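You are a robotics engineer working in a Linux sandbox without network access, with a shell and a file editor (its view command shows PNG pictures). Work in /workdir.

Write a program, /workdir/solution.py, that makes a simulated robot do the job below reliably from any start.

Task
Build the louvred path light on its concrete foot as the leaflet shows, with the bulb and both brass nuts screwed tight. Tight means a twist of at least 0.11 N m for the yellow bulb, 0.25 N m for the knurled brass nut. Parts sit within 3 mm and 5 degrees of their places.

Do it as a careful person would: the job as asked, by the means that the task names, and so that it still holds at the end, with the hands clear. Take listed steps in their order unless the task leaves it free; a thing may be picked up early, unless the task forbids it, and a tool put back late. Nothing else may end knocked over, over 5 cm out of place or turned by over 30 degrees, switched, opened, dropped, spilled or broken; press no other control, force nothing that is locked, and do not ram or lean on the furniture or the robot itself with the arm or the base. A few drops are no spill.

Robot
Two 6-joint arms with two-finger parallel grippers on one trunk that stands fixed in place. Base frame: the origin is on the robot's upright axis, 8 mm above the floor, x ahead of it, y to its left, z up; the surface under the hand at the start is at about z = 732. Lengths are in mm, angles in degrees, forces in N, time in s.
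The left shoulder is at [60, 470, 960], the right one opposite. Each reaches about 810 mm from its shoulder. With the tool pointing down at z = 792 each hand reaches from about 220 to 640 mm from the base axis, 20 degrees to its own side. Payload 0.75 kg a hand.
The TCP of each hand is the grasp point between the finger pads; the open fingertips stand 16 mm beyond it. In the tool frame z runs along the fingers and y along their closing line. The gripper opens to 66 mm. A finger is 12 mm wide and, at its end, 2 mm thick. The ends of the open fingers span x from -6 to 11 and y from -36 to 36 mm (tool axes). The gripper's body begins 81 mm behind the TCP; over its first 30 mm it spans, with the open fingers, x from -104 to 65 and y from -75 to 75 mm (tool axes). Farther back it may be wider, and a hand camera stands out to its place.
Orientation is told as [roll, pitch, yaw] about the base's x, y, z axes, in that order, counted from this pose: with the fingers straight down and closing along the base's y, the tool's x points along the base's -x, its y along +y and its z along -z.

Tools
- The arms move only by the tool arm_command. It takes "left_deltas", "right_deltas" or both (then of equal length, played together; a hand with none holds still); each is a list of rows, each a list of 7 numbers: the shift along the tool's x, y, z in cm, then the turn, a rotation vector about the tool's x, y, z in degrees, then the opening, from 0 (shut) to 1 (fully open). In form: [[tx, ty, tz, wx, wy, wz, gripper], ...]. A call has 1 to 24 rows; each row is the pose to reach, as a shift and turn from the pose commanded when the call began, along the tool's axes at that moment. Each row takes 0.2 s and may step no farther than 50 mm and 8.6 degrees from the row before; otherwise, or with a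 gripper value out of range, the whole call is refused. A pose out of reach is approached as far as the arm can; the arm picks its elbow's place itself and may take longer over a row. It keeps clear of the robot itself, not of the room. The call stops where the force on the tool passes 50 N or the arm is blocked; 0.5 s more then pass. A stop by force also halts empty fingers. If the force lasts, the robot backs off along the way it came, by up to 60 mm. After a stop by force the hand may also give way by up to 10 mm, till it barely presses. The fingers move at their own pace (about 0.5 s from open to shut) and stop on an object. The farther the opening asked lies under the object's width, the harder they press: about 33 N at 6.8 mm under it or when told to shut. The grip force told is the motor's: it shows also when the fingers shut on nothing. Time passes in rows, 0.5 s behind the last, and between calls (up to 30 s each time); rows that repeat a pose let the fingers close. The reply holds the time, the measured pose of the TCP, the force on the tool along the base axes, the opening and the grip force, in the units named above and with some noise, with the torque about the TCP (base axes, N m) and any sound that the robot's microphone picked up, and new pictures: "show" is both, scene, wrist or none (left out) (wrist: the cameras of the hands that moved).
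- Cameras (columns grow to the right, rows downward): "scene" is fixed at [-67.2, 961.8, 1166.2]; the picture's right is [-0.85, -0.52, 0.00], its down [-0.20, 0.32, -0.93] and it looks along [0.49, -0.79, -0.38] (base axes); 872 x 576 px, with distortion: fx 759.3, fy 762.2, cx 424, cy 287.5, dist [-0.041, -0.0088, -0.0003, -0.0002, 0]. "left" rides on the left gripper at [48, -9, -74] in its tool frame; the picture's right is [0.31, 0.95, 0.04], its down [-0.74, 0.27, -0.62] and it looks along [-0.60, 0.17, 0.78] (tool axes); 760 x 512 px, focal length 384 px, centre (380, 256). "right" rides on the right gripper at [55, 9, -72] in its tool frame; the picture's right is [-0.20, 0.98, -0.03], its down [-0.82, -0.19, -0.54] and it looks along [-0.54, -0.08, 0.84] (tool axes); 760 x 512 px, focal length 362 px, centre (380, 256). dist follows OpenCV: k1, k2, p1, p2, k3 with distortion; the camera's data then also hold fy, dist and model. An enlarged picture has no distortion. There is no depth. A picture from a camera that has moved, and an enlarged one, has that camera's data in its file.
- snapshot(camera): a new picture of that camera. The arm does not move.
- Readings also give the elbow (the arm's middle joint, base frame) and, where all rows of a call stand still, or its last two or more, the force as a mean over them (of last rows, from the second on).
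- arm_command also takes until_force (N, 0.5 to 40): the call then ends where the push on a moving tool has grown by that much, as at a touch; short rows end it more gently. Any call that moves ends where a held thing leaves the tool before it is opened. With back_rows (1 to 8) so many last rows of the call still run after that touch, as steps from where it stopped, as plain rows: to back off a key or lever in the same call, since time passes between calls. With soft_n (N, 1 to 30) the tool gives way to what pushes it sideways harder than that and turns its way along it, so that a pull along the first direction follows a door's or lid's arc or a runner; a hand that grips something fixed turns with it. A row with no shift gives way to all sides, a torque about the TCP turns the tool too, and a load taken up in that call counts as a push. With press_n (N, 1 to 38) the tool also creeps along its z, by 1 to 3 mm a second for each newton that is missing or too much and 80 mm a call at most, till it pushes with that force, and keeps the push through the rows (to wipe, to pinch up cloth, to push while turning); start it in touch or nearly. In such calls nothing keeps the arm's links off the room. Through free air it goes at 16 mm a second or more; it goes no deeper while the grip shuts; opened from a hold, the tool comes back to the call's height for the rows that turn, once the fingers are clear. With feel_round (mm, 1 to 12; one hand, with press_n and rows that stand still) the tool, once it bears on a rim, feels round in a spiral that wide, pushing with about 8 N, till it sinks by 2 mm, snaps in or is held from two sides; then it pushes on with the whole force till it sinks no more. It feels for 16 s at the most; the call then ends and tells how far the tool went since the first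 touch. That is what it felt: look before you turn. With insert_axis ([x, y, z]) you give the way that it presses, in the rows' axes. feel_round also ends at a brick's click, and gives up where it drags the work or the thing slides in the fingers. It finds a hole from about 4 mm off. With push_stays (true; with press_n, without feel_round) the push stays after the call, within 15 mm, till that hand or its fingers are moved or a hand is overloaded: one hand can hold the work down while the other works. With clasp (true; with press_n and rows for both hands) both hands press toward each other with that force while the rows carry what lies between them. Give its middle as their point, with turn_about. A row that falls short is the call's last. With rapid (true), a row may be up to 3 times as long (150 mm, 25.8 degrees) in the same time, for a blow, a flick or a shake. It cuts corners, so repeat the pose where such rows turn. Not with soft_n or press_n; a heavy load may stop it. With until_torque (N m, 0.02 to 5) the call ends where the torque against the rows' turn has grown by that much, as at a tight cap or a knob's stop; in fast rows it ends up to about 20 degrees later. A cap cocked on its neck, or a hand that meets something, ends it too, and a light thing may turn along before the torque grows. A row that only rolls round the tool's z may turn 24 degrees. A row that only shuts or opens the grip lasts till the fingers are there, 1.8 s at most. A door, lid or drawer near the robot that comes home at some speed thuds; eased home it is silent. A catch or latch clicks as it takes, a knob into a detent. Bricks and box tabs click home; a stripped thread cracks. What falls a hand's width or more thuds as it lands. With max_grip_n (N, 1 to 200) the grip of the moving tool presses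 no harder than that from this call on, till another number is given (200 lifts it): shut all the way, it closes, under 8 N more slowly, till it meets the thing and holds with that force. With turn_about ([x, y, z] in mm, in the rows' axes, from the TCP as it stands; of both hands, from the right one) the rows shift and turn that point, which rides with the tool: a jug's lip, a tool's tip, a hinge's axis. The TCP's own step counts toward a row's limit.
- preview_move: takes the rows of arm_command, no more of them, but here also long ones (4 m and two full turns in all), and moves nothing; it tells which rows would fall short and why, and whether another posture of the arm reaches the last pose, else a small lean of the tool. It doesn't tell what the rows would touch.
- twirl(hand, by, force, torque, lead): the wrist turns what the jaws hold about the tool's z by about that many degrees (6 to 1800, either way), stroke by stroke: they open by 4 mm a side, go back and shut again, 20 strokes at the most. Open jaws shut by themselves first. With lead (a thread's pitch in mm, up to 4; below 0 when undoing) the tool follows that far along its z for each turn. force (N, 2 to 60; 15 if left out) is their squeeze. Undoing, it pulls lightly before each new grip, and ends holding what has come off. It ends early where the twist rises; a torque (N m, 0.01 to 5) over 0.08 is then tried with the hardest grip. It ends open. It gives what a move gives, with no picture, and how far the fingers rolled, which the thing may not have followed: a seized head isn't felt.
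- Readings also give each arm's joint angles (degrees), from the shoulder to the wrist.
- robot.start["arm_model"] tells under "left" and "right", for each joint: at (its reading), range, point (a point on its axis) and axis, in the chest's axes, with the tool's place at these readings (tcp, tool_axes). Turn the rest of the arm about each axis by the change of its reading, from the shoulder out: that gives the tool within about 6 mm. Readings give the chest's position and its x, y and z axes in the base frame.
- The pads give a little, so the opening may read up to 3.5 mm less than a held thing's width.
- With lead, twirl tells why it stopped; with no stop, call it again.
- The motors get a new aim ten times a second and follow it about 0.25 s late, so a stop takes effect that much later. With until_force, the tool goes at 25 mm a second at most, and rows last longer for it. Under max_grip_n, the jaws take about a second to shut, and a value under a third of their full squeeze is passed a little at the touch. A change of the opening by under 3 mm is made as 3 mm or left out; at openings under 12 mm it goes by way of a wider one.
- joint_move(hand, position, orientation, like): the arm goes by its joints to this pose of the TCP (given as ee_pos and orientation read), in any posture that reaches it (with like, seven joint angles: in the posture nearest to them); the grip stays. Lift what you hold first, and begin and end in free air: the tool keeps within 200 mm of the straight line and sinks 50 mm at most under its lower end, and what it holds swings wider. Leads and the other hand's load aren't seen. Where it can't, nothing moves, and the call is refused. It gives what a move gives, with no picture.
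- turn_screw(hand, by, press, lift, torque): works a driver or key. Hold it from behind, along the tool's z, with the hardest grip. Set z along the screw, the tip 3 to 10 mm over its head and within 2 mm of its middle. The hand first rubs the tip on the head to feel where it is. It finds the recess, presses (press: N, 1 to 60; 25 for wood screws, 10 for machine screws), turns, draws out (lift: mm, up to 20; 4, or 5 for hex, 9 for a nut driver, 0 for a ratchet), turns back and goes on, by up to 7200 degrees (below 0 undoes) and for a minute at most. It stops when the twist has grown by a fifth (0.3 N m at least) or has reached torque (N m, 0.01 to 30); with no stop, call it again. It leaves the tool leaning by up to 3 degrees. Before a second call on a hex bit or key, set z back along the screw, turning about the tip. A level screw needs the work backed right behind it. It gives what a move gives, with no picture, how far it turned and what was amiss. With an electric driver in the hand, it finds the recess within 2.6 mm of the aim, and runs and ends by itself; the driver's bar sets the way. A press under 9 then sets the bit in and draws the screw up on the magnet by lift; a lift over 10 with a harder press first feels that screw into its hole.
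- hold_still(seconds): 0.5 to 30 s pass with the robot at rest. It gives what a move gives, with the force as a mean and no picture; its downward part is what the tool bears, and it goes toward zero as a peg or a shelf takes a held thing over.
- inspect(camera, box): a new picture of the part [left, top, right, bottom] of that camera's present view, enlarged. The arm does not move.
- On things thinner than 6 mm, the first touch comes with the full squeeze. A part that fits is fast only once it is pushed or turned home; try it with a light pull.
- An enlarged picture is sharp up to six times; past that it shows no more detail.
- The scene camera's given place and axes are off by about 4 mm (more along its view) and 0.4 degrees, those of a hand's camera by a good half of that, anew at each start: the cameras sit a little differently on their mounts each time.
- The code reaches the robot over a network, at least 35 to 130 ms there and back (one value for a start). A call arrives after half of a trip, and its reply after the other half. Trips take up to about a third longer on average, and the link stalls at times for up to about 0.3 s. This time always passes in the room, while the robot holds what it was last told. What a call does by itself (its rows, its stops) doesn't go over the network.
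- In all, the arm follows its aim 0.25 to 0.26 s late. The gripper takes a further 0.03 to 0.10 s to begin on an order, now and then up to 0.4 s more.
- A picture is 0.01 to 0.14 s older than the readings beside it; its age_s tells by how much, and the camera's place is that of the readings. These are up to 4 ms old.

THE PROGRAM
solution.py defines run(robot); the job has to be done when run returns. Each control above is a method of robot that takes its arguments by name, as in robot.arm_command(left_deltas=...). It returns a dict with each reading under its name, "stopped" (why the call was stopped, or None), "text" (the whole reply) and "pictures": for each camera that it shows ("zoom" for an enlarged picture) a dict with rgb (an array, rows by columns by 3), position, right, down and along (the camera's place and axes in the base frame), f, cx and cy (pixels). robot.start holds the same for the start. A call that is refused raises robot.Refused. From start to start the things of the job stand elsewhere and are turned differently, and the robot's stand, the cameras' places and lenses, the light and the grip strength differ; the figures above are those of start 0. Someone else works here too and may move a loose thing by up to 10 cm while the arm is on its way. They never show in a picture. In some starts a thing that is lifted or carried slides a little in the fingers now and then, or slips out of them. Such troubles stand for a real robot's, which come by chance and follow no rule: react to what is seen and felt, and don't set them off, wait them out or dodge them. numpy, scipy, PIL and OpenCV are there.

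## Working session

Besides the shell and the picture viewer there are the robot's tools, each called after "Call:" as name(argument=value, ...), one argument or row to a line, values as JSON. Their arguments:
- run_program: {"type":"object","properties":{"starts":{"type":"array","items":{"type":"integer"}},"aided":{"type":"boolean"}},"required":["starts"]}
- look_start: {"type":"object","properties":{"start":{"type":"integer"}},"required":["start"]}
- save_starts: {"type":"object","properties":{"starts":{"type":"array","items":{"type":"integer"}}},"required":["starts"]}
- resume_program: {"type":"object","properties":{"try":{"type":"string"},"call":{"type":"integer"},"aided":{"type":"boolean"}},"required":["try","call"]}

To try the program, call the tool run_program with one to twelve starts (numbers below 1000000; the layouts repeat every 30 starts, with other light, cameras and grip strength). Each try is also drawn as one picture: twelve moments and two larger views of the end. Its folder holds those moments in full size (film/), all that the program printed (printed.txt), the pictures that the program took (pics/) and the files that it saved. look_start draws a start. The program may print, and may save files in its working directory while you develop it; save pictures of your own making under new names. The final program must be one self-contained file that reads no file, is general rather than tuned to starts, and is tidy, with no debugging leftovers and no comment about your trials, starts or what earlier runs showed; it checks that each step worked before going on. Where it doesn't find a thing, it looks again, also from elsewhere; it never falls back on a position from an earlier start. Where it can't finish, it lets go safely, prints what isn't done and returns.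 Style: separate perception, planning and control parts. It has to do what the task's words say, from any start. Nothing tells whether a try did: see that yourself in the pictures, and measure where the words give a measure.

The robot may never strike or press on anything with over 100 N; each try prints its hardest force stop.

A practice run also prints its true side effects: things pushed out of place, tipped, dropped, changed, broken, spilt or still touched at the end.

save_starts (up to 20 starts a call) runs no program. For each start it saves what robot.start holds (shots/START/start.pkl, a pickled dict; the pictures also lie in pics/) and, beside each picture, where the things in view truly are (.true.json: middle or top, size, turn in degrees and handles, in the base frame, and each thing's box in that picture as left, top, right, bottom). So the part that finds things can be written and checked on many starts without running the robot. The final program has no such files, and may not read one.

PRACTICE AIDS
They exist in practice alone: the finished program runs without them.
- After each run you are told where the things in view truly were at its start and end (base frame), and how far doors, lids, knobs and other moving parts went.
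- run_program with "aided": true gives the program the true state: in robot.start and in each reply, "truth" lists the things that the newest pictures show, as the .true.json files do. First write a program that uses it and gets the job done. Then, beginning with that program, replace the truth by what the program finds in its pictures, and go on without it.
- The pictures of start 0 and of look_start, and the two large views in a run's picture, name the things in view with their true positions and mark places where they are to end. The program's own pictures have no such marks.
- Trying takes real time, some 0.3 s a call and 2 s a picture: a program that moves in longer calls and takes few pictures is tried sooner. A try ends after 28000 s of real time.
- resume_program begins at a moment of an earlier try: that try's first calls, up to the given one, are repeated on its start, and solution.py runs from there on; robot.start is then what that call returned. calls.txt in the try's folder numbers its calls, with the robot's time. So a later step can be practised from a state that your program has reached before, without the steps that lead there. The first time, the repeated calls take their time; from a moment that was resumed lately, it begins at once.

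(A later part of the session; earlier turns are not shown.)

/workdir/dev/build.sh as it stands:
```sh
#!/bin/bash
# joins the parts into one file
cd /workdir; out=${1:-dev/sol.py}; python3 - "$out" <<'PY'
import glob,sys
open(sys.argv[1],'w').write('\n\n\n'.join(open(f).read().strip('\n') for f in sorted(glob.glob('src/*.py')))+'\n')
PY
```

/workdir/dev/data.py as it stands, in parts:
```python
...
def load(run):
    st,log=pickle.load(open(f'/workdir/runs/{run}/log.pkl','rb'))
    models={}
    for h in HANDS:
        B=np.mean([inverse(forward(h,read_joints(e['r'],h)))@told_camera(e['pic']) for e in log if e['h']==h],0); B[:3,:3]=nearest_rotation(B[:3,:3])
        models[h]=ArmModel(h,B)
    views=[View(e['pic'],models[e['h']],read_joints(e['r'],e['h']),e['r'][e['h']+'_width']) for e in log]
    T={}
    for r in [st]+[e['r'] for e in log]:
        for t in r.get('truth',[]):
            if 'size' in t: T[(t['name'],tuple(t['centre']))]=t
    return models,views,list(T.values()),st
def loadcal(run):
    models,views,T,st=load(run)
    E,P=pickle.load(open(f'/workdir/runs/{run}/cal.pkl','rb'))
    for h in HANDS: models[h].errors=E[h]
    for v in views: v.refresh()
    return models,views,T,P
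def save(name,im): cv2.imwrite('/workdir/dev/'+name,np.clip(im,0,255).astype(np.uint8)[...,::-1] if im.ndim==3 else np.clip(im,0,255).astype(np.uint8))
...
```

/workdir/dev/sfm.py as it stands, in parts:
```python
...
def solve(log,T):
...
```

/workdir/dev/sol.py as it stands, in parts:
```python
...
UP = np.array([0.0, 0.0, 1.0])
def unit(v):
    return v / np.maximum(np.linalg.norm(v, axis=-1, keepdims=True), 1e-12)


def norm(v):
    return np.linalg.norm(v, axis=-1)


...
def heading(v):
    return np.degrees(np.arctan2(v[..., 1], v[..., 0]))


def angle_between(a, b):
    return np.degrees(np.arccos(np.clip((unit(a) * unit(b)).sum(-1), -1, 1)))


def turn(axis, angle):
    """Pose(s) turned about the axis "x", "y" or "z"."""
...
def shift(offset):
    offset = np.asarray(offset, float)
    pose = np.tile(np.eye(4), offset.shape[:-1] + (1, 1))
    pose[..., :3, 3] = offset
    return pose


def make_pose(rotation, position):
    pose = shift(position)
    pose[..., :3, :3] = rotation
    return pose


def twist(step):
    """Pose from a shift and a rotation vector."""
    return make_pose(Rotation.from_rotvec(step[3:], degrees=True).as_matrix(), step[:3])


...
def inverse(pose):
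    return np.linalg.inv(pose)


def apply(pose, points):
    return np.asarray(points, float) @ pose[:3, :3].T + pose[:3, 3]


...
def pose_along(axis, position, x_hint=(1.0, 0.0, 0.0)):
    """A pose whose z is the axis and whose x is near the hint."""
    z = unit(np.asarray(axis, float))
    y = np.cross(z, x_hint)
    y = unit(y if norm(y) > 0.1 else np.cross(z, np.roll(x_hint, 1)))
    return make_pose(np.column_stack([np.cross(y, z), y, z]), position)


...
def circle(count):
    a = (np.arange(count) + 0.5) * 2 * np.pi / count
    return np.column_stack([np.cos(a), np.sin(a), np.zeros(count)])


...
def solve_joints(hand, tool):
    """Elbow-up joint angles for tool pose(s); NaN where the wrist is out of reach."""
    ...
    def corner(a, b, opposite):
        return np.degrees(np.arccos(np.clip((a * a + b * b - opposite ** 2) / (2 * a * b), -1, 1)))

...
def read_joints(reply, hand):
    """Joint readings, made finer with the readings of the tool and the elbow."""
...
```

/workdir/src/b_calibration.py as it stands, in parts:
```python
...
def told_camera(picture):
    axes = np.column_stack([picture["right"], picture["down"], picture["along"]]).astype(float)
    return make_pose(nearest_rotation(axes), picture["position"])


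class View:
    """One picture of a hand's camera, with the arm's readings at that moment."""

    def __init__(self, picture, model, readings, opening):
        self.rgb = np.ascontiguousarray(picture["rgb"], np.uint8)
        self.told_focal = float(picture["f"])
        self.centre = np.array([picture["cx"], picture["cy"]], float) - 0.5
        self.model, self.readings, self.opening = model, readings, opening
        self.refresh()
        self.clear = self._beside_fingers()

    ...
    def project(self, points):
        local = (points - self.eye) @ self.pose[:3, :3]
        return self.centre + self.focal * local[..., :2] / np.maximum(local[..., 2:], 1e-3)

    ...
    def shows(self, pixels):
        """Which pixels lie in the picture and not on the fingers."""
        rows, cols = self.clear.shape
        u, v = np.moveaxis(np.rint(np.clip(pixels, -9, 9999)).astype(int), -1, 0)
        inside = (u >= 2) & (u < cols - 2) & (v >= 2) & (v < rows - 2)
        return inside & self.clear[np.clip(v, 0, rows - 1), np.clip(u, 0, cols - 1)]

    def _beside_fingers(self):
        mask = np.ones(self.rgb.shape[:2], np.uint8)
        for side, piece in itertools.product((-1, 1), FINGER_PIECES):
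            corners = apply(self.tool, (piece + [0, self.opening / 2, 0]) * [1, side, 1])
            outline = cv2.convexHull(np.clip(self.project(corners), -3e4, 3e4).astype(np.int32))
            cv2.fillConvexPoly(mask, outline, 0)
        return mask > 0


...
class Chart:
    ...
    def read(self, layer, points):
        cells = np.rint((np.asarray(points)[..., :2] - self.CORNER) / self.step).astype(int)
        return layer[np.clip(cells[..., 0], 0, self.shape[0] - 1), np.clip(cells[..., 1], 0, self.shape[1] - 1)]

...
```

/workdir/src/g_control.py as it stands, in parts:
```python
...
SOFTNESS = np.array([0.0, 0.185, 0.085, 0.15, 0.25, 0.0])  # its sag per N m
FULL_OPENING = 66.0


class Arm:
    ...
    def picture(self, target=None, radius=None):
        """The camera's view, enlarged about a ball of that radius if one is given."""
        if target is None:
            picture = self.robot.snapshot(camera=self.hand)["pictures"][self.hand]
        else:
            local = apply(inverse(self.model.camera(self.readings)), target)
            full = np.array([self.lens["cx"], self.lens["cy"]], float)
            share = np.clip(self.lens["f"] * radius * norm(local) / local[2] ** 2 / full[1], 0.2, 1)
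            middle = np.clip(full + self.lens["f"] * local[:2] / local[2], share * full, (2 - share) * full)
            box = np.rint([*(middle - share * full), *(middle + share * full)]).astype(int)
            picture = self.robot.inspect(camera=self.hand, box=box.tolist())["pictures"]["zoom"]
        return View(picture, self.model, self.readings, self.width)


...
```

```bash
cd /workdir && cat > src/a_shapes.py <<'EOF'
# =====================================================================================
# Shapes of the gripper and of the parts
# =====================================================================================


def slab_corners(slabs):
    """Corners of a convex piece given as cross-sections (z, x from, x to, y from, y to)."""
    return np.array([(x, y, z) for z, *ends in slabs for x in ends[:2] for y in ends[2:]], float)


FULL_OPENING = 66.0
FINGERTIP = np.array([3.0, 0.0, 16.0])
FINGER_PIECES = [  # y counts from the finger's own tip outward
    slab_corners([(16.5, -3.5, 9, -0.3, 1), (-40, -24, 21, 5, 22)]),
    slab_corners([(-38, -22, 21.5, 5, 22), (-45, -24, 27, 5.5, 24), (-50, -25, 29, 6, 24.5),
                  (-55, -26, 28.5, 6, 24.5), (-60, -22, 24, 6, 24.5), (-81, -20, 23, 6, 24.5)])]

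ROD_OFFSET = 43.3


class Shape:
    """A turned part. A profile runs counter-clockwise round its section as (radius, height, is a rim).

    The twin is a second profile, a rod or a rod's hole, that stands on both sides on the x axis.
    """

    CELL = 0.25
    BORDER = 12.0

    def __init__(self, name, profile, twin=None, glass=False):
        self.name, self.glass, self.has_twins = name, glass, twin is not None
        self.bodies = [(np.zeros(3), np.array(profile, float))]
        if self.has_twins:
            self.bodies += [(np.array([side * ROD_OFFSET, 0, 0]), np.array(twin, float)) for side in (-1, 1)]
        self.radius, self.height = np.vstack([p for _, p in self.bodies])[:, :2].max(0)
        self.tables = [self._distance_table(p) for _, p in self.bodies]
        self.corners = np.vstack([self._corner_samples(*body) for body in self.bodies])
        self.flanks = np.vstack([self._flank_samples(*body, 0.35 * self.radius ** 0.5) for body in self.bodies])
        self.skin = np.vstack([(x, 0, z) + r * circle(int(1.5 * r) + 3) for body in self.bodies
                               for x, r, z, *_ in self._flank_samples(*body, 4.0, 0.0)])

    def _distance_table(self, profile):
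        size = np.ceil((profile[:, :2].max(0) + [self.BORDER, 2 * self.BORDER]) / self.CELL).astype(int)
        solid = np.zeros(size[::-1], np.uint8)
        cv2.fillPoly(solid, [np.rint((profile[:, :2] + [0, self.BORDER]) / self.CELL).astype(np.int32)], 1)
        return self.CELL * (ndimage.distance_transform_edt(1 - solid) - ndimage.distance_transform_edt(solid) + solid)

    @staticmethod
    def _normals(profile):
        return unit(np.diff(profile[:, :2], axis=0))[:, ::-1] * [1, -1]

    def _corner_samples(self, offset, profile):
        """Rows of (point, tangent, normal before, normal after, is a rim, is of a twin) round each corner."""
        normals, rows = np.pad(self._normals(profile), ((1, 1), (0, 0)), "edge"), []
        for (r, z, rim), before, after in zip(profile, normals, normals[1:]):
            ring = circle(int(14 * r ** 0.5))
            faces = [ring * n[0] + UP * n[1] for n in (before, after)]
            rows.append(np.hstack([offset + ring * r + UP * z, np.cross(UP, ring), *faces,
                                   np.tile([rim, offset.any()], (len(ring), 1))]))
        return np.vstack(rows)

    def _flank_samples(self, offset, profile, spacing, phase=0.5):
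        """Rows of (x of the axis, radius, height, normal) along the profile."""
        rows = []
        for a, b, normal in zip(profile[:, :2], profile[1:, :2], self._normals(profile)):
            count = int(norm(b - a) / spacing + 1 - phase)
            rows += [(offset[0], *(a + (b - a) * (i + phase) / count), *normal) for i in range(count)]
        return np.array(rows).reshape(-1, 5)

    def distance(self, points):
        """Signed distance of points, given in the part's frame."""
        distances = []
        for (offset, _), table in zip(self.bodies, self.tables):
            r = np.hypot(points[..., 0] - offset[0], points[..., 1]) / self.CELL
            z = (points[..., 2] + self.BORDER) / self.CELL
            col, row = np.minimum(r, table.shape[1] - 1), np.clip(z, 0, table.shape[0] - 1)
            distances.append(table[(row + 0.5).astype(int), (col + 0.5).astype(int)]
                             + self.CELL * np.hypot(r - col, z - row))
        return np.min(distances, 0)

    def contour(self, eye):
        """The lines that an eye sees: points, directions across the lines, and which are the twins'."""
        point, tangent, before, after, flags = np.split(self.corners, [3, 6, 9, 12], 1)
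        front = [((eye - point) * n).sum(1) > 0 for n in (before, after)]
        shown = (front[0] != front[1]) | (front[0] & (flags[:, 0] > 0))
        points, across = [point[shown]], [unit(np.cross(tangent, eye - point))[shown]]
        twins = [flags[shown, 1] > 0]
        x, r, z, outward, upward = self.flanks[self.flanks[:, 3] > 0.05].T
        cosine = (r - upward / outward * (eye[2] - z)) / np.hypot(eye[0] - x, eye[1])
        grazed = np.abs(cosine) < 0.95
        for side in (-1, 1):
            a = np.arctan2(eye[1], eye[0] - x) + side * np.arccos(np.clip(cosine, -1, 1))
            points.append(np.column_stack([x + r * np.cos(a), r * np.sin(a), z])[grazed])
            across.append(np.column_stack([outward * np.cos(a), outward * np.sin(a), upward])[grazed])
            twins.append(x[grazed] != 0)
        return np.vstack(points), np.vstack(across), np.concatenate(twins)


def sleeve(radius, height, bore, chamfer):
    return [(bore, chamfer, 1), (bore + chamfer, 0, 1), (radius, 0, 1), (radius, height, 1),
            (bore + chamfer, height, 1), (bore, height - chamfer, 1)]


FOOT_TOP, SOCKET_TOP, ROD_TOP = 37.5, 60.0, 137.0
PLATE_TOP = 16.8
GLOBE_RADIUS, GLOBE_HEIGHT = 16.85, 37.4

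FOOT = Shape("foot", [(0, 0, 0), (58.5, 0, 1), (58.5, FOOT_TOP, 1), (55.75, FOOT_TOP, 1), (28, FOOT_TOP, 1),
                      (28, 47, 1), (26.1, 47, 1), (26.1, FOOT_TOP, 0), (13.25, FOOT_TOP, 1), (13.25, SOCKET_TOP, 1),
                      (7.75, SOCKET_TOP, 1), (6.75, 59, 1), (6.75, 45, 0), (0, 45, 0)],
             twin=[(0, FOOT_TOP, 0), (2.7, FOOT_TOP, 0), (2.7, ROD_TOP - 1.2, 0), (1.5, ROD_TOP, 0), (0, ROD_TOP, 0)])
BULB = Shape("bulb", [(0, 0, 0), (2, 0, 0), (6.3, 5, 0), (6.3, 16, 0), (8.5, 16, 1), (14.4, 27.8, 1)]
             + [(GLOBE_RADIUS * np.cos(a), GLOBE_HEIGHT + GLOBE_RADIUS * np.sin(a), 0)
                for a in np.radians(np.arange(-20, 91, 10))])
JAR = Shape("jar", [(22, 0, 0), (24.3, 0, 1), (24.3, 11, 0), (26.6, 17, 0), (26.6, 84, 1), (24.3, 86.3, 1),
                    (0, 86.3, 0), (0, 83, 0), (22, 83, 0)], glass=True)
TUBE = Shape("tube", sleeve(7.5, 28.2, 3.25, 1.0))
NUT = Shape("nut", sleeve(10.6, 15.0, 2.85, 1.05))
ROD_HOLE = [(4.0, PLATE_TOP, 0), (3.6, PLATE_TOP, 1), (3.6, PLATE_TOP - 0.4, 0)]
RING = Shape("ring", [(28.5, 14, 0), (53.5, 14, 0), (62, 0, 0), (64.6, 0, 1), (55.5, PLATE_TOP, 1),
                      (28.5, PLATE_TOP, 1), (28.5, 14, 0)], twin=ROD_HOLE)
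HOOD = Shape("hood", [(0, 14, 0), (53.5, 14, 0), (65, 0, 0), (67.5, 0, 1), (55.5, PLATE_TOP, 1), (29.5, PLATE_TOP, 1),
                      (8.5, 27.2, 1), (8.5, 42.2, 1), (5.75, 45, 1), (0, 45, 0)], twin=ROD_HOLE)


@dataclass(eq=False)
class Part:
    shape: Shape
    pose: np.ndarray
    scale: float

    @property
    def axis(self):
        return self.pose[:3, 2]

    @property
    def centre(self):
        return self.point(self.shape.height / 2)

    @property
    def size(self):
        """Radius of a ball round it."""
        return self.scale * np.hypot(self.shape.radius, self.shape.height / 2)

    @property
    def skin(self):
        return apply(self.pose, self.shape.skin * self.scale)

    def point(self, height, side=0):
        """A point on its axis, or on that of a rod or hole (side -1 or 1)."""
        return apply(self.pose, self.scale * np.array([side * ROD_OFFSET, 0, height]))

    def local(self, points):
        return (points - self.pose[:3, 3]) @ self.pose[:3, :3] / self.scale

    def distance(self, points):
        return self.scale * self.shape.distance(self.local(points))

    def at(self, pose):
        return replace(self, pose=pose)

    def hides(self, points, eye):
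        """Which points it hides from the eye."""
        rays = unit(eye - points)
        middle = ((self.centre - points) * rays).sum(1)
        half = np.sqrt(np.maximum(self.size ** 2 + middle ** 2 - norm(self.centre - points) ** 2, 0))
        near = np.flatnonzero((half > 0) & (middle + half > 0))
        first = np.maximum(middle - half, 0.5)[near, None]
        depths = first + ((middle + half)[near, None] - first) * np.linspace(0, 1, 40) ** 1.5
        hidden = np.zeros(len(points), bool)
        hidden[near] = (self.distance(points[near, None] + depths[..., None] * rays[near, None]) < -0.3).any(1)
        return hidden
EOF
cat > src/c_outline.py <<'EOF'
# =====================================================================================
# Perception: fitting a part's outline to the pictures
# =====================================================================================


def visible_contour(part, view, others=()):
    points, across, twins = part.shape.contour(part.local(view.eye))
    points, across = apply(part.pose, points * part.scale), across @ part.pose[:3, :3].T
    keep = np.flatnonzero(view.shows(view.project(points)))
    for body in (part, *others):
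        keep = keep[~body.hides(points[keep], view.eye)]
    return points[keep], across[keep], twins[keep]


def find_edges(view, points, across, reach):
    """For each point, the edge near it: how far across (mm), how clear (0 to 1), and the mm of a pixel."""
    pixels = view.project(points)
    along = unit(view.project(points + 0.1 * unit(np.cross(across, points - view.eye))) - pixels)
    normal = along[:, ::-1] * [1, -1]
    density = ((view.project(points + 0.1 * across) - pixels) * normal).sum(1) / 0.1
    step = max(reach * np.abs(density).mean() / 8, 0.4)
    level = int(np.clip(np.log2(step) + 0.5, 0, 3))
    offsets = np.arange(-11, 12)
    grid = (pixels[:, None, None] + step * offsets[:, None, None] * normal[:, None, None]
            + max(step, 1) * np.array([-1.5, 0, 1.5])[:, None] * along[:, None, None])
    colours = view.colours(grid, level).mean(2)
    gap = 1 if step > 0.7 else 2
    ahead, behind = np.roll(colours, -gap, 1), np.roll(colours, gap, 1)
    contrast = (norm(ahead - behind) / np.sqrt(colours.mean((1, 2)) + 5)[:, None])[:, 2:-2]
    left, middle, right = contrast[:, :-2], contrast[:, 1:-1], contrast[:, 2:]
    clarity = np.where((middle > left) & (middle >= right), middle ** 2 / (middle ** 2 + 1.5 ** 2), 0)
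    clarity *= (middle / np.maximum(middle.max(1, keepdims=True), 1e-6)) ** 0.3
    pick = np.arange(len(points)), (clarity * np.exp(-0.5 * (offsets[3:-3] / 6) ** 2)).argmax(1)
    fraction = 0.5 * (right - left)[pick] / np.maximum((2 * middle - left - right)[pick], 1e-6)
    return (pick[1] - 8 + np.clip(fraction, -1, 1)) * step / density, clarity[pick], 1 / np.abs(density)


def sightings(part, views, reach, others=()):
    """The part's contour in all views, with the edges found near it."""
    found = [(np.zeros((0, 3)), np.zeros((0, 3)), np.zeros(0, bool), *np.zeros((3, 0)))]
    for view in views:
        points, across, twins = visible_contour(part, view, others)
        if len(points):
            found.append((points, across, twins, *find_edges(view, points, across, reach)))
    return [np.concatenate(column) for column in zip(*found)]


def support(part, views, others=(), slack=0.5, twins_only=False):
    """The share of the part's contour that the pictures bear out."""
    _, _, twins, offset, clarity, pixel = sightings(part, views, 3 * slack, others)
    agreement = (clarity * np.exp(-0.5 * offset ** 2 / (slack ** 2 + (0.5 * pixel) ** 2)))[twins | (not twins_only)]
    return agreement.sum() / (len(agreement) + 10)


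def fit_outline(part, views, reaches, others=(), spread=(20, 20, 20, 20, 20, 20, 1e-5), axes=np.eye(3)):
    """The part, moved onto its edges. The spread tells how far it may shift, turn (in those axes) and grow."""
    moved, prior = np.zeros(7), np.asarray(spread, float) ** -2.0
    for reach in reaches:
        points, across, _, offset, clarity, pixel = sightings(part, views, reach, others)
        arms = points - part.centre
        slopes = np.column_stack([across @ axes, np.radians(np.cross(arms, across)) @ axes, (arms * across).sum(1)])
        step = np.zeros(7)
        for slack in np.array([1, 0.6, 0.4, 0.25]) * reach:
            miss = (offset - slopes @ step) / np.hypot(slack, 0.7 * pixel)
            weighted = slopes.T * clarity / (1 + miss ** 2) ** 2 / (slack ** 2 + 0.3 + 4 * pixel ** 2)
            step = np.linalg.solve(weighted @ slopes + np.diag(prior), weighted @ offset - prior * moved)
        moved += step
        frame = make_pose(axes, part.centre)
        sink = shift(-UP * step[6] * part.scale * part.shape.height / 2)
        part = Part(part.shape, frame @ twist(step[:6]) @ inverse(frame) @ part.pose @ sink, part.scale * (1 + step[6]))
    return part


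def find_spin(part, views):
    """The part, turned about its axis to where its rods or holes are seen."""
    turned = [part.at(part.pose @ turn("z", angle)) for angle in np.arange(-90, 90, 3)]
    return max(turned, key=lambda trial: support(trial, views, slack=1.0, twins_only=True))
EOF
python3 - <<'EOF'
import re
s=open('/workdir/src/b_calibration.py').read()
s=s.replace('''    def __init__(self, picture, model, readings, opening):
        self.rgb = np.ascontiguousarray(picture["rgb"], np.uint8)
''','''    def __init__(self, picture, model, opening):
        self.rgb = np.ascontiguousarray(picture["rgb"], np.uint8)
        self.levels = [cv2.GaussianBlur(self.rgb, (0, 0), 0.5)]
        for _ in range(3):
            self.levels.append(cv2.pyrDown(self.levels[-1]))
''')
s=s.replace('''        self.model, self.readings, self.opening = model, readings, opening
''','''        self.model, self.opening = model, opening
        self.readings = solve_joints(model.hand, told_camera(picture) @ inverse(model.bracket))
''')
s=s.replace('''    def _beside_fingers(self):''','''    def colours(self, pixels, level=0):
        flat = (pixels / 2 ** level).astype(np.float32).reshape(len(pixels), -1, 2)
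        values = cv2.remap(self.levels[level], flat, None, cv2.INTER_LINEAR, borderMode=cv2.BORDER_REPLICATE)
        return values.reshape(pixels.shape[:-1] + (3,)).astype(np.float32)

    def _beside_fingers(self):''')
s=s.replace('''        return mask > 0
''','''        return cv2.erode(mask, None, iterations=int(self.focal / 130)) > 0
''')
open('/workdir/src/b_calibration.py','w').write(s)
s=open('/workdir/src/g_control.py').read()
s=s.replace("FULL_OPENING = 66.0\n","").replace("View(picture, self.model, self.readings, self.width)","View(picture, self.model, self.width)")
open('/workdir/src/g_control.py','w').write(s)
s=open('/workdir/dev/data.py').read()
s=s.replace("models[e['h']],read_joints(e['r'],e['h']),","models[e['h']],")
s+='''
def draw(v,parts,others=(),crop=None,size=380,gamma=0.75,dots=True):
    """crop round the first part, contour in red"""
    p=crop or parts[0]; c=v.project(p.centre); l=apply(inverse(v.pose),p.centre); r=1.1*v.focal*p.size*norm(l)/l[2]**2; k=size/2/r
    A=np.array([[k,0,size/2-k*c[0]],[0,k,size/2-k*c[1]]]); im=cv2.warpAffine((255*(v.rgb/255.)**gamma).astype(np.uint8),A,(size,size),flags=cv2.INTER_CUBIC)
    for q in parts if dots else ():
        for u in v.project(visible_contour(q,v,[o for o in others if o is not q])[0])*k+A[:,2]:
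            u=u.round().astype(int)
            if 0<=u[0]<size and 0<=u[1]<size: im[u[1],u[0]]=(255,0,0); im[u[1],u[0]-1]=(255,0,0)
    return im
def orbit():
    V=pickle.load(open('/workdir/runs/009_start0/views.pkl','rb')); out=[]
    for v,f in zip(V,sorted(glob.glob('/workdir/runs/009_start0/pics/*zoom.json'))):
        j=json.load(open(f)); j['rgb']=v[3].rgb; out.append((v[0],View(j,v[3].model,66)))
    return out
'''
open('/workdir/dev/data.py','w').write(s)
EOF
dev/build.sh && cd dev && cat > t.py <<'EOF'
from data import *
V=orbit(); ims=[]
for sh,c,ax in ((FOOT,[477,210.3,744],UP),(JAR,[582.2,344.4,744],UP),(RING,[308,431,744],UP),(HOOD,[578,1,744],UP),(TUBE,[371.5,53.8,744],UP),(NUT,[444.7,-55.1,744],UP),(BULB,[533,314,761],None)):
    vs=[v for n,v in V if n==sh.name]; t=time.time()
    if ax is None:
        P=[fit_outline(Part(sh,pose_along(d,c-27*d),1),vs,(6,4,2)) for d in circle(12)]; p=max(P,key=lambda p:support(p,vs))
    else: p=Part(sh,shift(c),1)
    if sh.has_twins: p=find_spin(p,vs)
    p=fit_outline(p,vs,(3,2,1,1,.6),spread=[20]*6+[.03])
    print(sh.name,p.pose[:3,3],p.axis,heading(p.pose[:,0]),round(p.scale,4),support(p,vs),support(p,vs,twins_only=True),time.time()-t)
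    pickle.dump((p.pose,p.scale),open(f'/tmp/{sh.name}.pkl','wb'))
    ims+=[draw(vs[i],[p],size=520) for i in dict(foot=(2,3),jar=(2,3),ring=(1,),hood=(0,),tube=(),nut=(),bulb=(0,3,5))[sh.name]]
save('m.png',grid(ims,3))
EOF
python3 t.py
```

```text
foot [476.69 210.3  744.39] [ 0. -0.  1.] -68.33052182469368 0.9991 0.7680093498154246 0.7725840982422755 2.410618305206299
jar [582.13 344.64 744.78] [-0.  0.  1.] 0.0002727140742654902 0.997 0.6731797517796096 0.0 0.07864975929260254
ring [307.96 431.24 743.85] [-0.  0.  1.] -2.2018561246666173 1.001 0.820275459966405 0.8215485251242841 1.0876436233520508
hood [577.47   1.37 744.66] [-0.  0.  1.] 88.12623733781966 0.9957 0.7258550851916329 0.83999218709365 0.9541478157043457
tube [371.16  53.95 744.31] [ 0. -0.  1.] -2.1506403137808435e-06 1.0002 0.7354982468789534 0.0 0.056676387786865234
nut [444.71 -55.01 744.12] [ 0. -0.  1.] 0.00010266262671471126 1.0167 0.6764972753602146 0.0 0.04229331016540527
bulb [530.76 288.44 756.7 ] [0.07 0.99 0.12] -3.967266229278704 0.9942 0.6573189229191615 0.0 0.5269608497619629
```

View /workdir/dev/m.png

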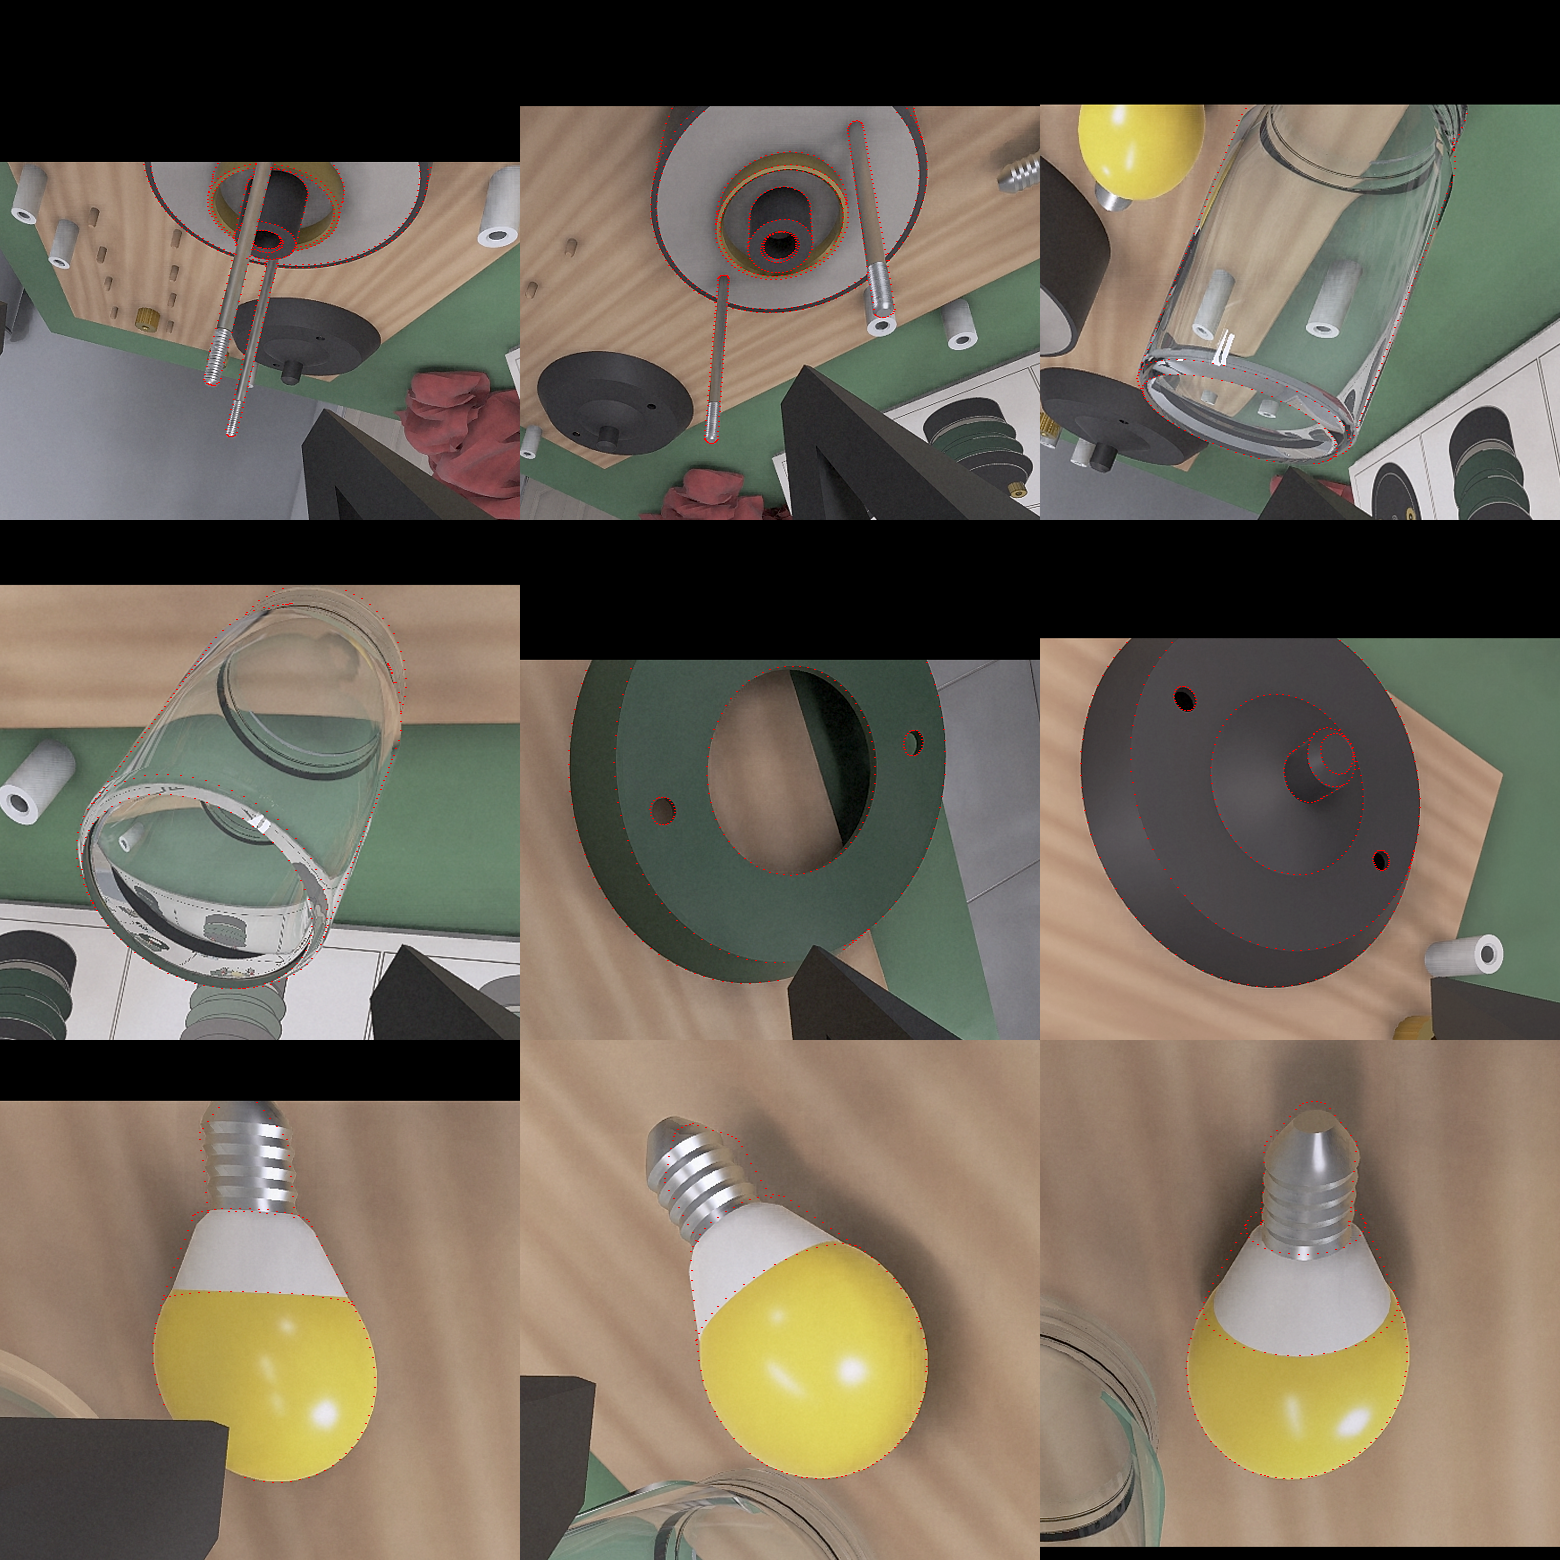

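```bash
cd /workdir/dev && cat > t.py <<'EOF'
from data import *
V=orbit(); ims=[]
def part(sh): return Part(sh,*pickle.load(open(f'/tmp/{sh.name}.pkl','rb')))
# twins: offset, radius, top
for sh in (FOOT,RING,HOOD):
    p=part(sh); vs=[v for n,v in V if n==sh.name]
    P,A,tw,off,cl,px=sightings(p,vs,1.0); L=p.local(P); A=A@p.pose[:3,:3]; k=tw&(cl>.4)&(abs(off)<.7)
    rad=unit((L-np.sign(L[:,:1])*[ROD_OFFSET,0,0])*[1,1,0])
    J=np.c_[A[:,0]*np.sign(L[:,0]),(A*rad).sum(1),A[:,2]*(L[:,2]>sh.height*.9 if sh is FOOT else 1)]
    print(sh.name,np.linalg.lstsq(J[k],off[k],rcond=None)[0])
def side(p,v,R,z0,z1,s):
    a=unit(np.cross(p.axis,v.eye-p.centre)); b=np.cross(a,p.axis); r,z=np.meshgrid(np.arange(-R,R,1/s),np.arange(z1,z0,-1/s))
    rho=(v.eye-p.centre)@b; c=np.abs(r)/rho
    W=p.pose[:3,3]+z[...,None]*p.axis+(r*np.sqrt(1-c*c))[...,None]*a+(np.abs(r)*c)[...,None]*b
    im=v.colours(v.project(W)).astype(np.uint8).copy()
    for x in range(-(R//5)*5,R,5):
        for y in range(z0//5*5,z1,5): cv2.circle(im,(int((x+R)*s),int((z1-y)*s)),1,(255,0,0),-1)
    for y in range(z0//5*5,z1,5): cv2.putText(im,str(y),(0,int((z1-y)*s)+4),0,.4,(255,0,0))
    return im
p=part(BULB); vs=[v for n,v in V if n=='bulb']; g=p.point(GLOBE_HEIGHT); print(g)
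d=unit(np.array([0.085,1,0])); p=Part(BULB,pose_along(d,g-d*GLOBE_HEIGHT),1)
ims=[side(p,vs[i],20,-4,58,11) for i in (0,3)]
p=part(JAR); vs=[v for n,v in V if n=='jar']; ims+=[side(p,vs[4],30,-4,58,11)]
f=part(FOOT); vs=[v for n,v in V if n=='foot']; ims+=[side(f.at(f.pose@shift([-ROD_OFFSET,0,0])),vs[2],6,110,141,22)]
save('m.png',np.hstack(ims))
EOF
python3 t.py
```

```text
foot [-0.1  -0.09  0.18]
ring [-0.09 -0.1   0.11]
hood [-0.07 -0.1  -0.08]
[533.25 325.25 761.35]
```

View /workdir/dev/m.png

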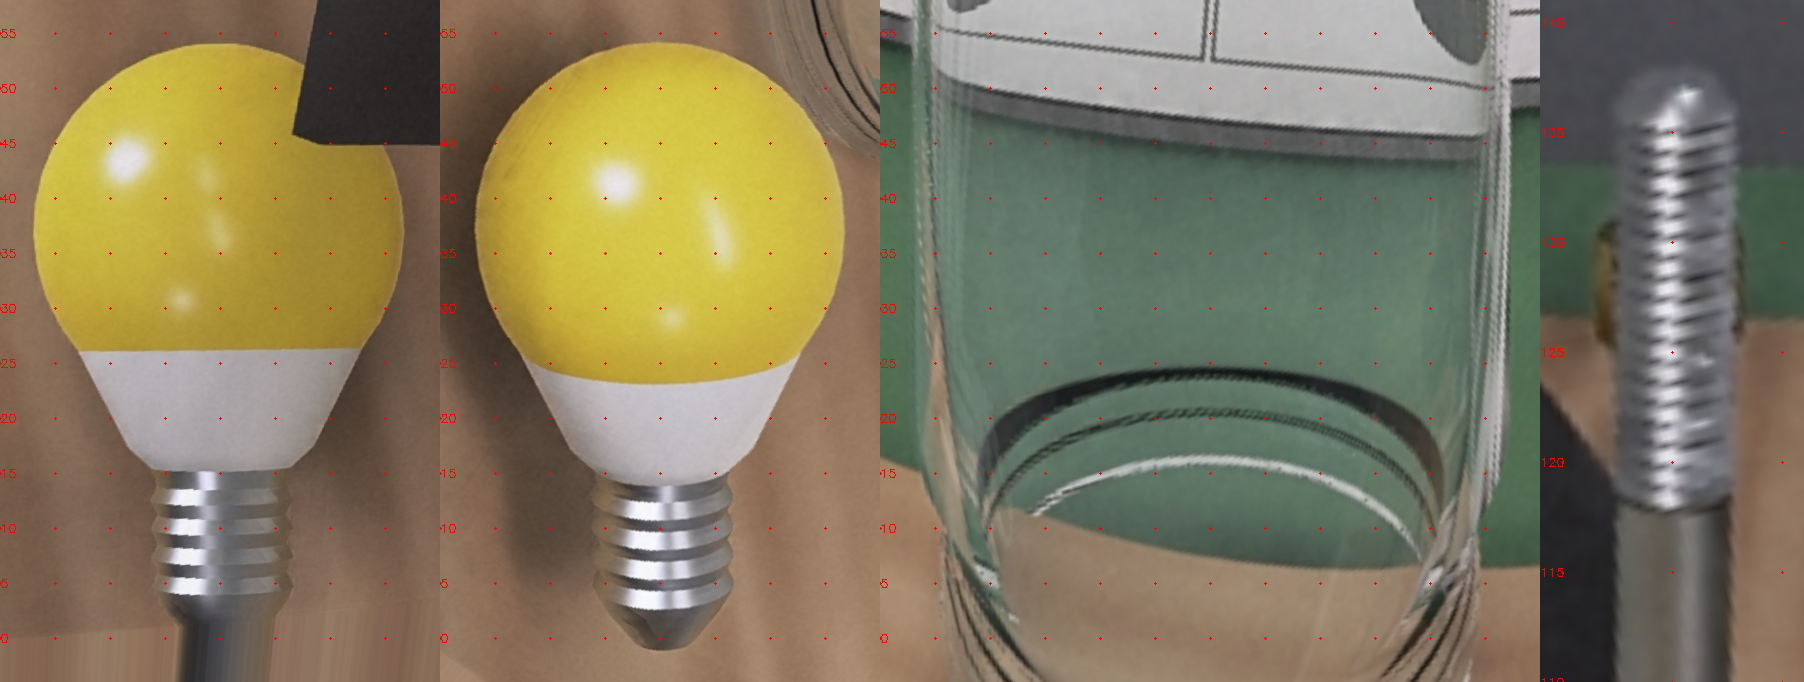

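```bash
cd /workdir && python3 - <<'EOF'
s=open('/workdir/src/a_shapes.py').read()
s=s.replace("ROD_OFFSET = 43.3","ROD_OFFSET = 43.2").replace("16.85, 37.4","16.75, 37.3")
s=s.replace("(2.7, FOOT_TOP, 0), (2.7, ROD_TOP - 1.2, 0), (1.5, ROD_TOP, 0)","(2.6, FOOT_TOP, 0), (2.6, ROD_TOP - 1.2, 0), (1.4, ROD_TOP, 0)")
s=s.replace("[(0, 0, 0), (2, 0, 0), (6.3, 5, 0), (6.3, 16, 0), (8.5, 16, 1), (14.4, 27.8, 1)]","[(0, 0, 0), (2.7, 0, 0), (6, 4.5, 0), (6.1, 15.4, 1), (8.4, 17.6, 0), (12.7, 26.3, 1)]").replace("np.arange(-20, 91, 10)","np.arange(-30, 91, 10)")
s=s.replace("(3.6, PLATE_TOP, 1), (3.6,","(3.5, PLATE_TOP, 1), (3.5,").replace("sleeve(10.6,","sleeve(10.7,")
open('/workdir/src/a_shapes.py','w').write(s)
EOF
dev/build.sh && cd dev && cat > t.py <<'EOF'
from data import *
SH={'concrete lamp foot':FOOT,'tinted lamp jar':JAR,'green louvre ring':RING,'black lamp hood':HOOD,'white spacer tube':TUBE,'knurled brass nut':NUT,'yellow bulb':BULB}
for s in map(int,sys.argv[1:]):
    models,views,T,(z,P)=loadcal(f'007_start{s}')
    T=[t for t in T if t['name'] in SH]; sc=[t for t in T if 'foot' in t['name']][0]['size'][2]/137
    off=np.array([11,0,0.]); out=[]; D=[]
    for t in sorted(T,key=lambda t:-t['size'][2]):
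        sh=SH[t['name']]; c=np.array(t['centre'])+off
        vs=sorted([v for v in views if v.shows(v.project(c))],key=lambda v:norm(v.eye-c))[:8]
        axes=[UP] if t['tilt']<15 else unit(circle(12)*np.sin(np.radians(t['tilt']))+UP*np.cos(np.radians(t['tilt'])))
        p=max([fit_outline(Part(sh,pose_along(d,c-sh.height/2*sc*d),sc),vs,(10,6,4,2) if sh.radius>50 else (4,3,2)) for d in axes],key=lambda p:support(p,vs))
        if sh.has_twins: p=find_spin(p,vs[:4])
        p=fit_outline(p,vs,(2,1.5,1.5),spread=[20]*6+[.03 if sh.radius>50 else 1e-5])
        if sh is FOOT: off=p.centre-t['centre']; print(s,'offset',off,'scale',round(sc,3),round(p.scale,3))
        D.append(f"{sh.name}{(p.centre-t['centre']-off).round(1)} {angle_between(p.axis,UP):.0f}/{t['tilt']} {support(p,vs):.2f}")
        out.append((sh.name,p.pose,p.scale))
    print('   ',' '.join(D))
    pickle.dump(out,open(f'../runs/007_start{s}/parts.pkl','wb'))
EOF
(python3 t.py 0 2 3 4 6 > /tmp/a.txt &  python3 t.py 7 12 13 15 19 > /tmp/b.txt; wait); cat /tmp/a.txt /tmp/b.txt
```

```text
0 offset [10.55  1.18  0.85] scale 1.0 0.998
    foot[0. 0. 0.] 0/0 0.72 jar[-0.6  0.7 -0.3] 0/0 0.53 bulb[-0.3  0.4 -0.6] 90/90 0.76 hood[ 0.8 -0.1  0.2] 0/0 0.65 tube[-0.  -1.3  0.1] 0/0 0.73 tube[-0.2  0.1 -0.4] 0/0 0.70 tube[ 0.7 -1.4 -0.7] 1/0 0.72 tube[ 0.3 -1.2 -0.2] 1/0 0.70 tube[ 0.2  0.1 -0.6] 0/0 0.63 tube[ 0.3 -1.2  0.1] 0/0 0.74 ring[-0.9 -1.4 -0.5] 0/0 0.77 ring[-1.1 -0.1 -0.3] 7/7 0.74 nut[ 0.4 -0.8  0.6] 1/0 0.68 nut[ 0.9 -0.5  0.4] 1/0 0.69
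2 offset [ 9.14  0.16 -0.64] scale 1.015 1.021
    foot[0. 0. 0.] 6/0 0.22 jar[-2.3  2.4 -2.5] 2/0 0.21 bulb[-0.7 -2.   0.7] 89/90 0.21 hood[-11.8   2.1   0.3] 0/0 0.64 tube[ 2.4 -1.2  1.4] 12/0 0.22 tube[2.1 1.  1.3] 10/0 0.18 tube[ 0.2 -0.3  2.1] 13/0 0.23 tube[ 1.9 -0.1  2.2] 18/0 0.22 tube[1.1 2.6 1. ] 13/0 0.21 tube[-3.4 -0.   0.1] 63/90 0.21 ring[-6.7  2.8 -1. ] 16/0 0.25 ring[-14.5   2.4   0.8] 0/0 0.73 nut[ 2.2 -1.6  0.1] 5/0 0.26 nut[ 1.1 -1.2 -1.2] 12/0 0.22
3 offset [ 1.5   1.52 -3.01] scale 0.993 0.987
    foot[0. 0. 0.] 2/0 0.48 jar[-3.6  0.4 -0.2] 0/0 0.48 bulb[-2.  -0.4  0.2] 90/90 0.60 hood[-0.4  0.2  1.2] 0/0 0.63 tube[ 0.7 -0.3  0.8] 0/0 0.67 tube[-2.3  1.9  1.1] 1/0 0.58 tube[-0.3 -2.5  2.9] 89/90 0.62 tube[-3.1 -0.6  0.5] 1/0 0.59 tube[-3.4 -0.5  0.5] 1/0 0.63 tube[-1.7 -1.2  1.4] 0/0 0.59 ring[-5.2  0.3  1.4] 6/6 0.68 ring[-3.9  3.3  0.4] 6/6 0.65 nut[-0.1 -1.2  1.7] 2/0 0.60 nut[-0.3 -0.4  1.6] 1/0 0.65
4 offset [ 3.93 -0.39  0.08] scale 1.044 1.04
    foot[0. 0. 0.] 6/0 0.30 jar[-3.1  1.1 -0.1] 0/0 0.38 bulb[-3.4 -3.9  2.4] 83/78 0.58 hood[-7.3 -3.4  0.2] 0/0 0.53 tube[ 0.6 -1.1  0.7] 3/0 0.19 tube[-0.6 -2.7  1.6] 10/0 0.29 tube[-0.5  1.3  1.9] 3/0 0.19 tube[-2.  -2.4  0.8] 10/0 0.24 tube[-0.7 -1.7  0.6] 11/0 0.17 tube[-3.9  2.2 -0.2] 91/90 0.41 ring[-0.7  0.7  1.8] 0/0 0.66 ring[-1.3 -3.7  0.4] 10/10 0.64 nut[-2.1  1.3 -0.2] 14/0 0.25 nut[-2.7 -2.3 -0.3] 14/0 0.27
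6 offset [ 4.55 -4.03  2.86] scale 1.044 1.036
    foot[0. 0. 0.] 1/0 0.72 jar[ 0.6 -0.9  0.6] 1/0 0.44 bulb[ 1.6  2.  -0.6] 1/0 0.59 hood[-1.7 -1.6 -0. ] 0/0 0.63 tube[-3.5 -0.1 -0.4] 0/0 0.65 tube[-1.3  2.  -1. ] 0/0 0.63 tube[ 0.8 -1.1  1.1] 1/0 0.54 tube[-2.4  1.2  0.1] 91/90 0.65 tube[ 0.6  2.5 -0.6] 1/0 0.59 tube[-3.2 -0.8 -0.1] 0/0 0.66 ring[3.7 1.4 0.5] 0/0 0.65 ring[ 4.2 -1.5  1.3] 8/8 0.70 nut[-4.2  0.2 -1.3] 1/0 0.71 nut[-3.8 -0.5 -0.1] 1/0 0.63
7 offset [ 1.5  -5.96  2.31] scale 1.051 1.047
    foot[0. 0. 0.] 0/0 0.69 jar[-0.5  2.4 -1.4] 1/0 0.50 bulb[-0.1  2.8 -0.7] 71/71 0.67 hood[-2.  -0.9 -0.1] 0/0 0.61 tube[-1.9  0.8 -0.3] 0/0 0.72 tube[ 2.2  2.8 -0.5] 0/0 0.71 tube[ 0.8  3.5 -0.7] 92/90 0.62 tube[ 0.9 -0.4 -0.3] 0/0 0.67 tube[-3.3  0.2 -0.2] 0/0 0.67 tube[-2.7  1.  -0.4] 1/0 0.70 ring[ 4.4  3.4 -0.3] 0/0 0.75 ring[4.2 0.1 0.9] 0/0 0.79 nut[-1.6  1.5 -0.5] 35/34 0.64 nut[-2.7 -0.6 -0.1] 1/0 0.71
12 offset [ 9.82 -0.38 -0.19] scale 1.0 1.005
    foot[0. 0. 0.] 2/10 0.20 jar[-3.1  2.6 -0.3] 3/0 0.21 bulb[-1.6  0.3 -0.7] 83/90 0.43 hood[-9.6 -0.2  0.7] 0/0 0.58 tube[0.1 0.3 0.8] 6/0 0.16 tube[0.9 1.4 2. ] 4/0 0.17 tube[2.4 0.5 1.5] 13/0 0.19 tube[-0.9  0.5  0.7] 6/0 0.20 tube[ 0.4  2.3 -4.9] 1/0 0.25 tube[ 0.8 -0.6  0.3] 3/0 0.19 ring[-3.2 -0.2 -0.9] 16/2 0.28 ring[-12.1  -0.4   1.4] 0/0 0.66 nut[-3.4  0.2  0.5] 5/0 0.25 nut[-3.6 -0.1  0.5] 6/0 0.23
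13 offset [ 0.21 -0.87 -0.53] scale 1.029 1.023
    foot[0. 0. 0.] 0/0 0.74 jar[ 1.4  0.3 -0. ] 92/90 0.47 bulb[ 0.6 -0.4 -0.6] 90/90 0.74 hood[-0.  -0.5  0.8] 0/0 0.71 tube[0.  0.4 0.4] 1/0 0.72 tube[ 0.4 -0.1 -0.2] 1/0 0.72 tube[ 0.5 -0.4 -0.5] 0/0 0.65 tube[ 1.  -0.9  1.2] 89/90 0.55 tube[ 0.6 -0.8  1. ] 0/0 0.68 tube[ 0.6  0.3 -0.3] 0/0 0.70 ring[ 0.8 -0.8  0.3] 1/0 0.74 ring[ 1.3 -0.4  0.8] 0/0 0.78 nut[0.5 0.7 0.5] 90/90 0.67 nut[-0.1  0.1  0.1] 1/0 0.69
15 offset [ 4.05 -2.05 -0.13] scale 1.0 0.993
    foot[0. 0. 0.] 0/0 0.61 jar[-0.4 -0.6 -1.9] 0/0 0.43 bulb[-0.7 -0.1  1. ] 93/90 0.49 hood[-1.2 -0.2 -0.1] 0/0 0.56 tube[-1.   1.3  0.5] 1/0 0.47 tube[-1.5  0.3  0.6] 0/0 0.58 tube[-0.6  0.7  0.8] 1/0 0.57 tube[-0.3  1.2  0.5] 1/0 0.53 tube[-0.9  0.4  0.8] 1/0 0.59 tube[-2.   1.1  0.3] 2/0 0.45 ring[-0.5 -1.5  0.5] 0/0 0.68 ring[-0.3 -0.9  1.5] 8/9 0.67 nut[-1.2  0.4  0. ] 1/0 0.58 nut[-0.5  0.5 -0.1] 1/0 0.49
19 offset [ 1.7  -5.6  -3.37] scale 1.029 1.019
    foot[0. 0. 0.] 2/0 0.49 jar[-1.4  3.4  0.7] 0/0 0.37 bulb[-0.8  0.9  1. ] 92/90 0.61 hood[-3.5  1.4  1.5] 0/0 0.58 tube[-3.4 -2.3  3.8] 9/0 0.31 tube[-3.2  2.8  1.8] 1/0 0.58 tube[-1.5  1.6 -1.3] 1/0 0.33 tube[-0.8  1.6  2.4] 0/0 0.61 tube[-1.2 -0.5  0.6] 6/0 0.29 tube[-2.5  1.7  1.6] 2/0 0.53 ring[-0.4  1.1  2.6] 0/0 0.70 ring[0.6 0.6 1.8] 7/7 0.67 nut[-1.1  2.  -0.8] 21/0 0.23 nut[-3.   2.4  0.7] 31/0 0.31
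```

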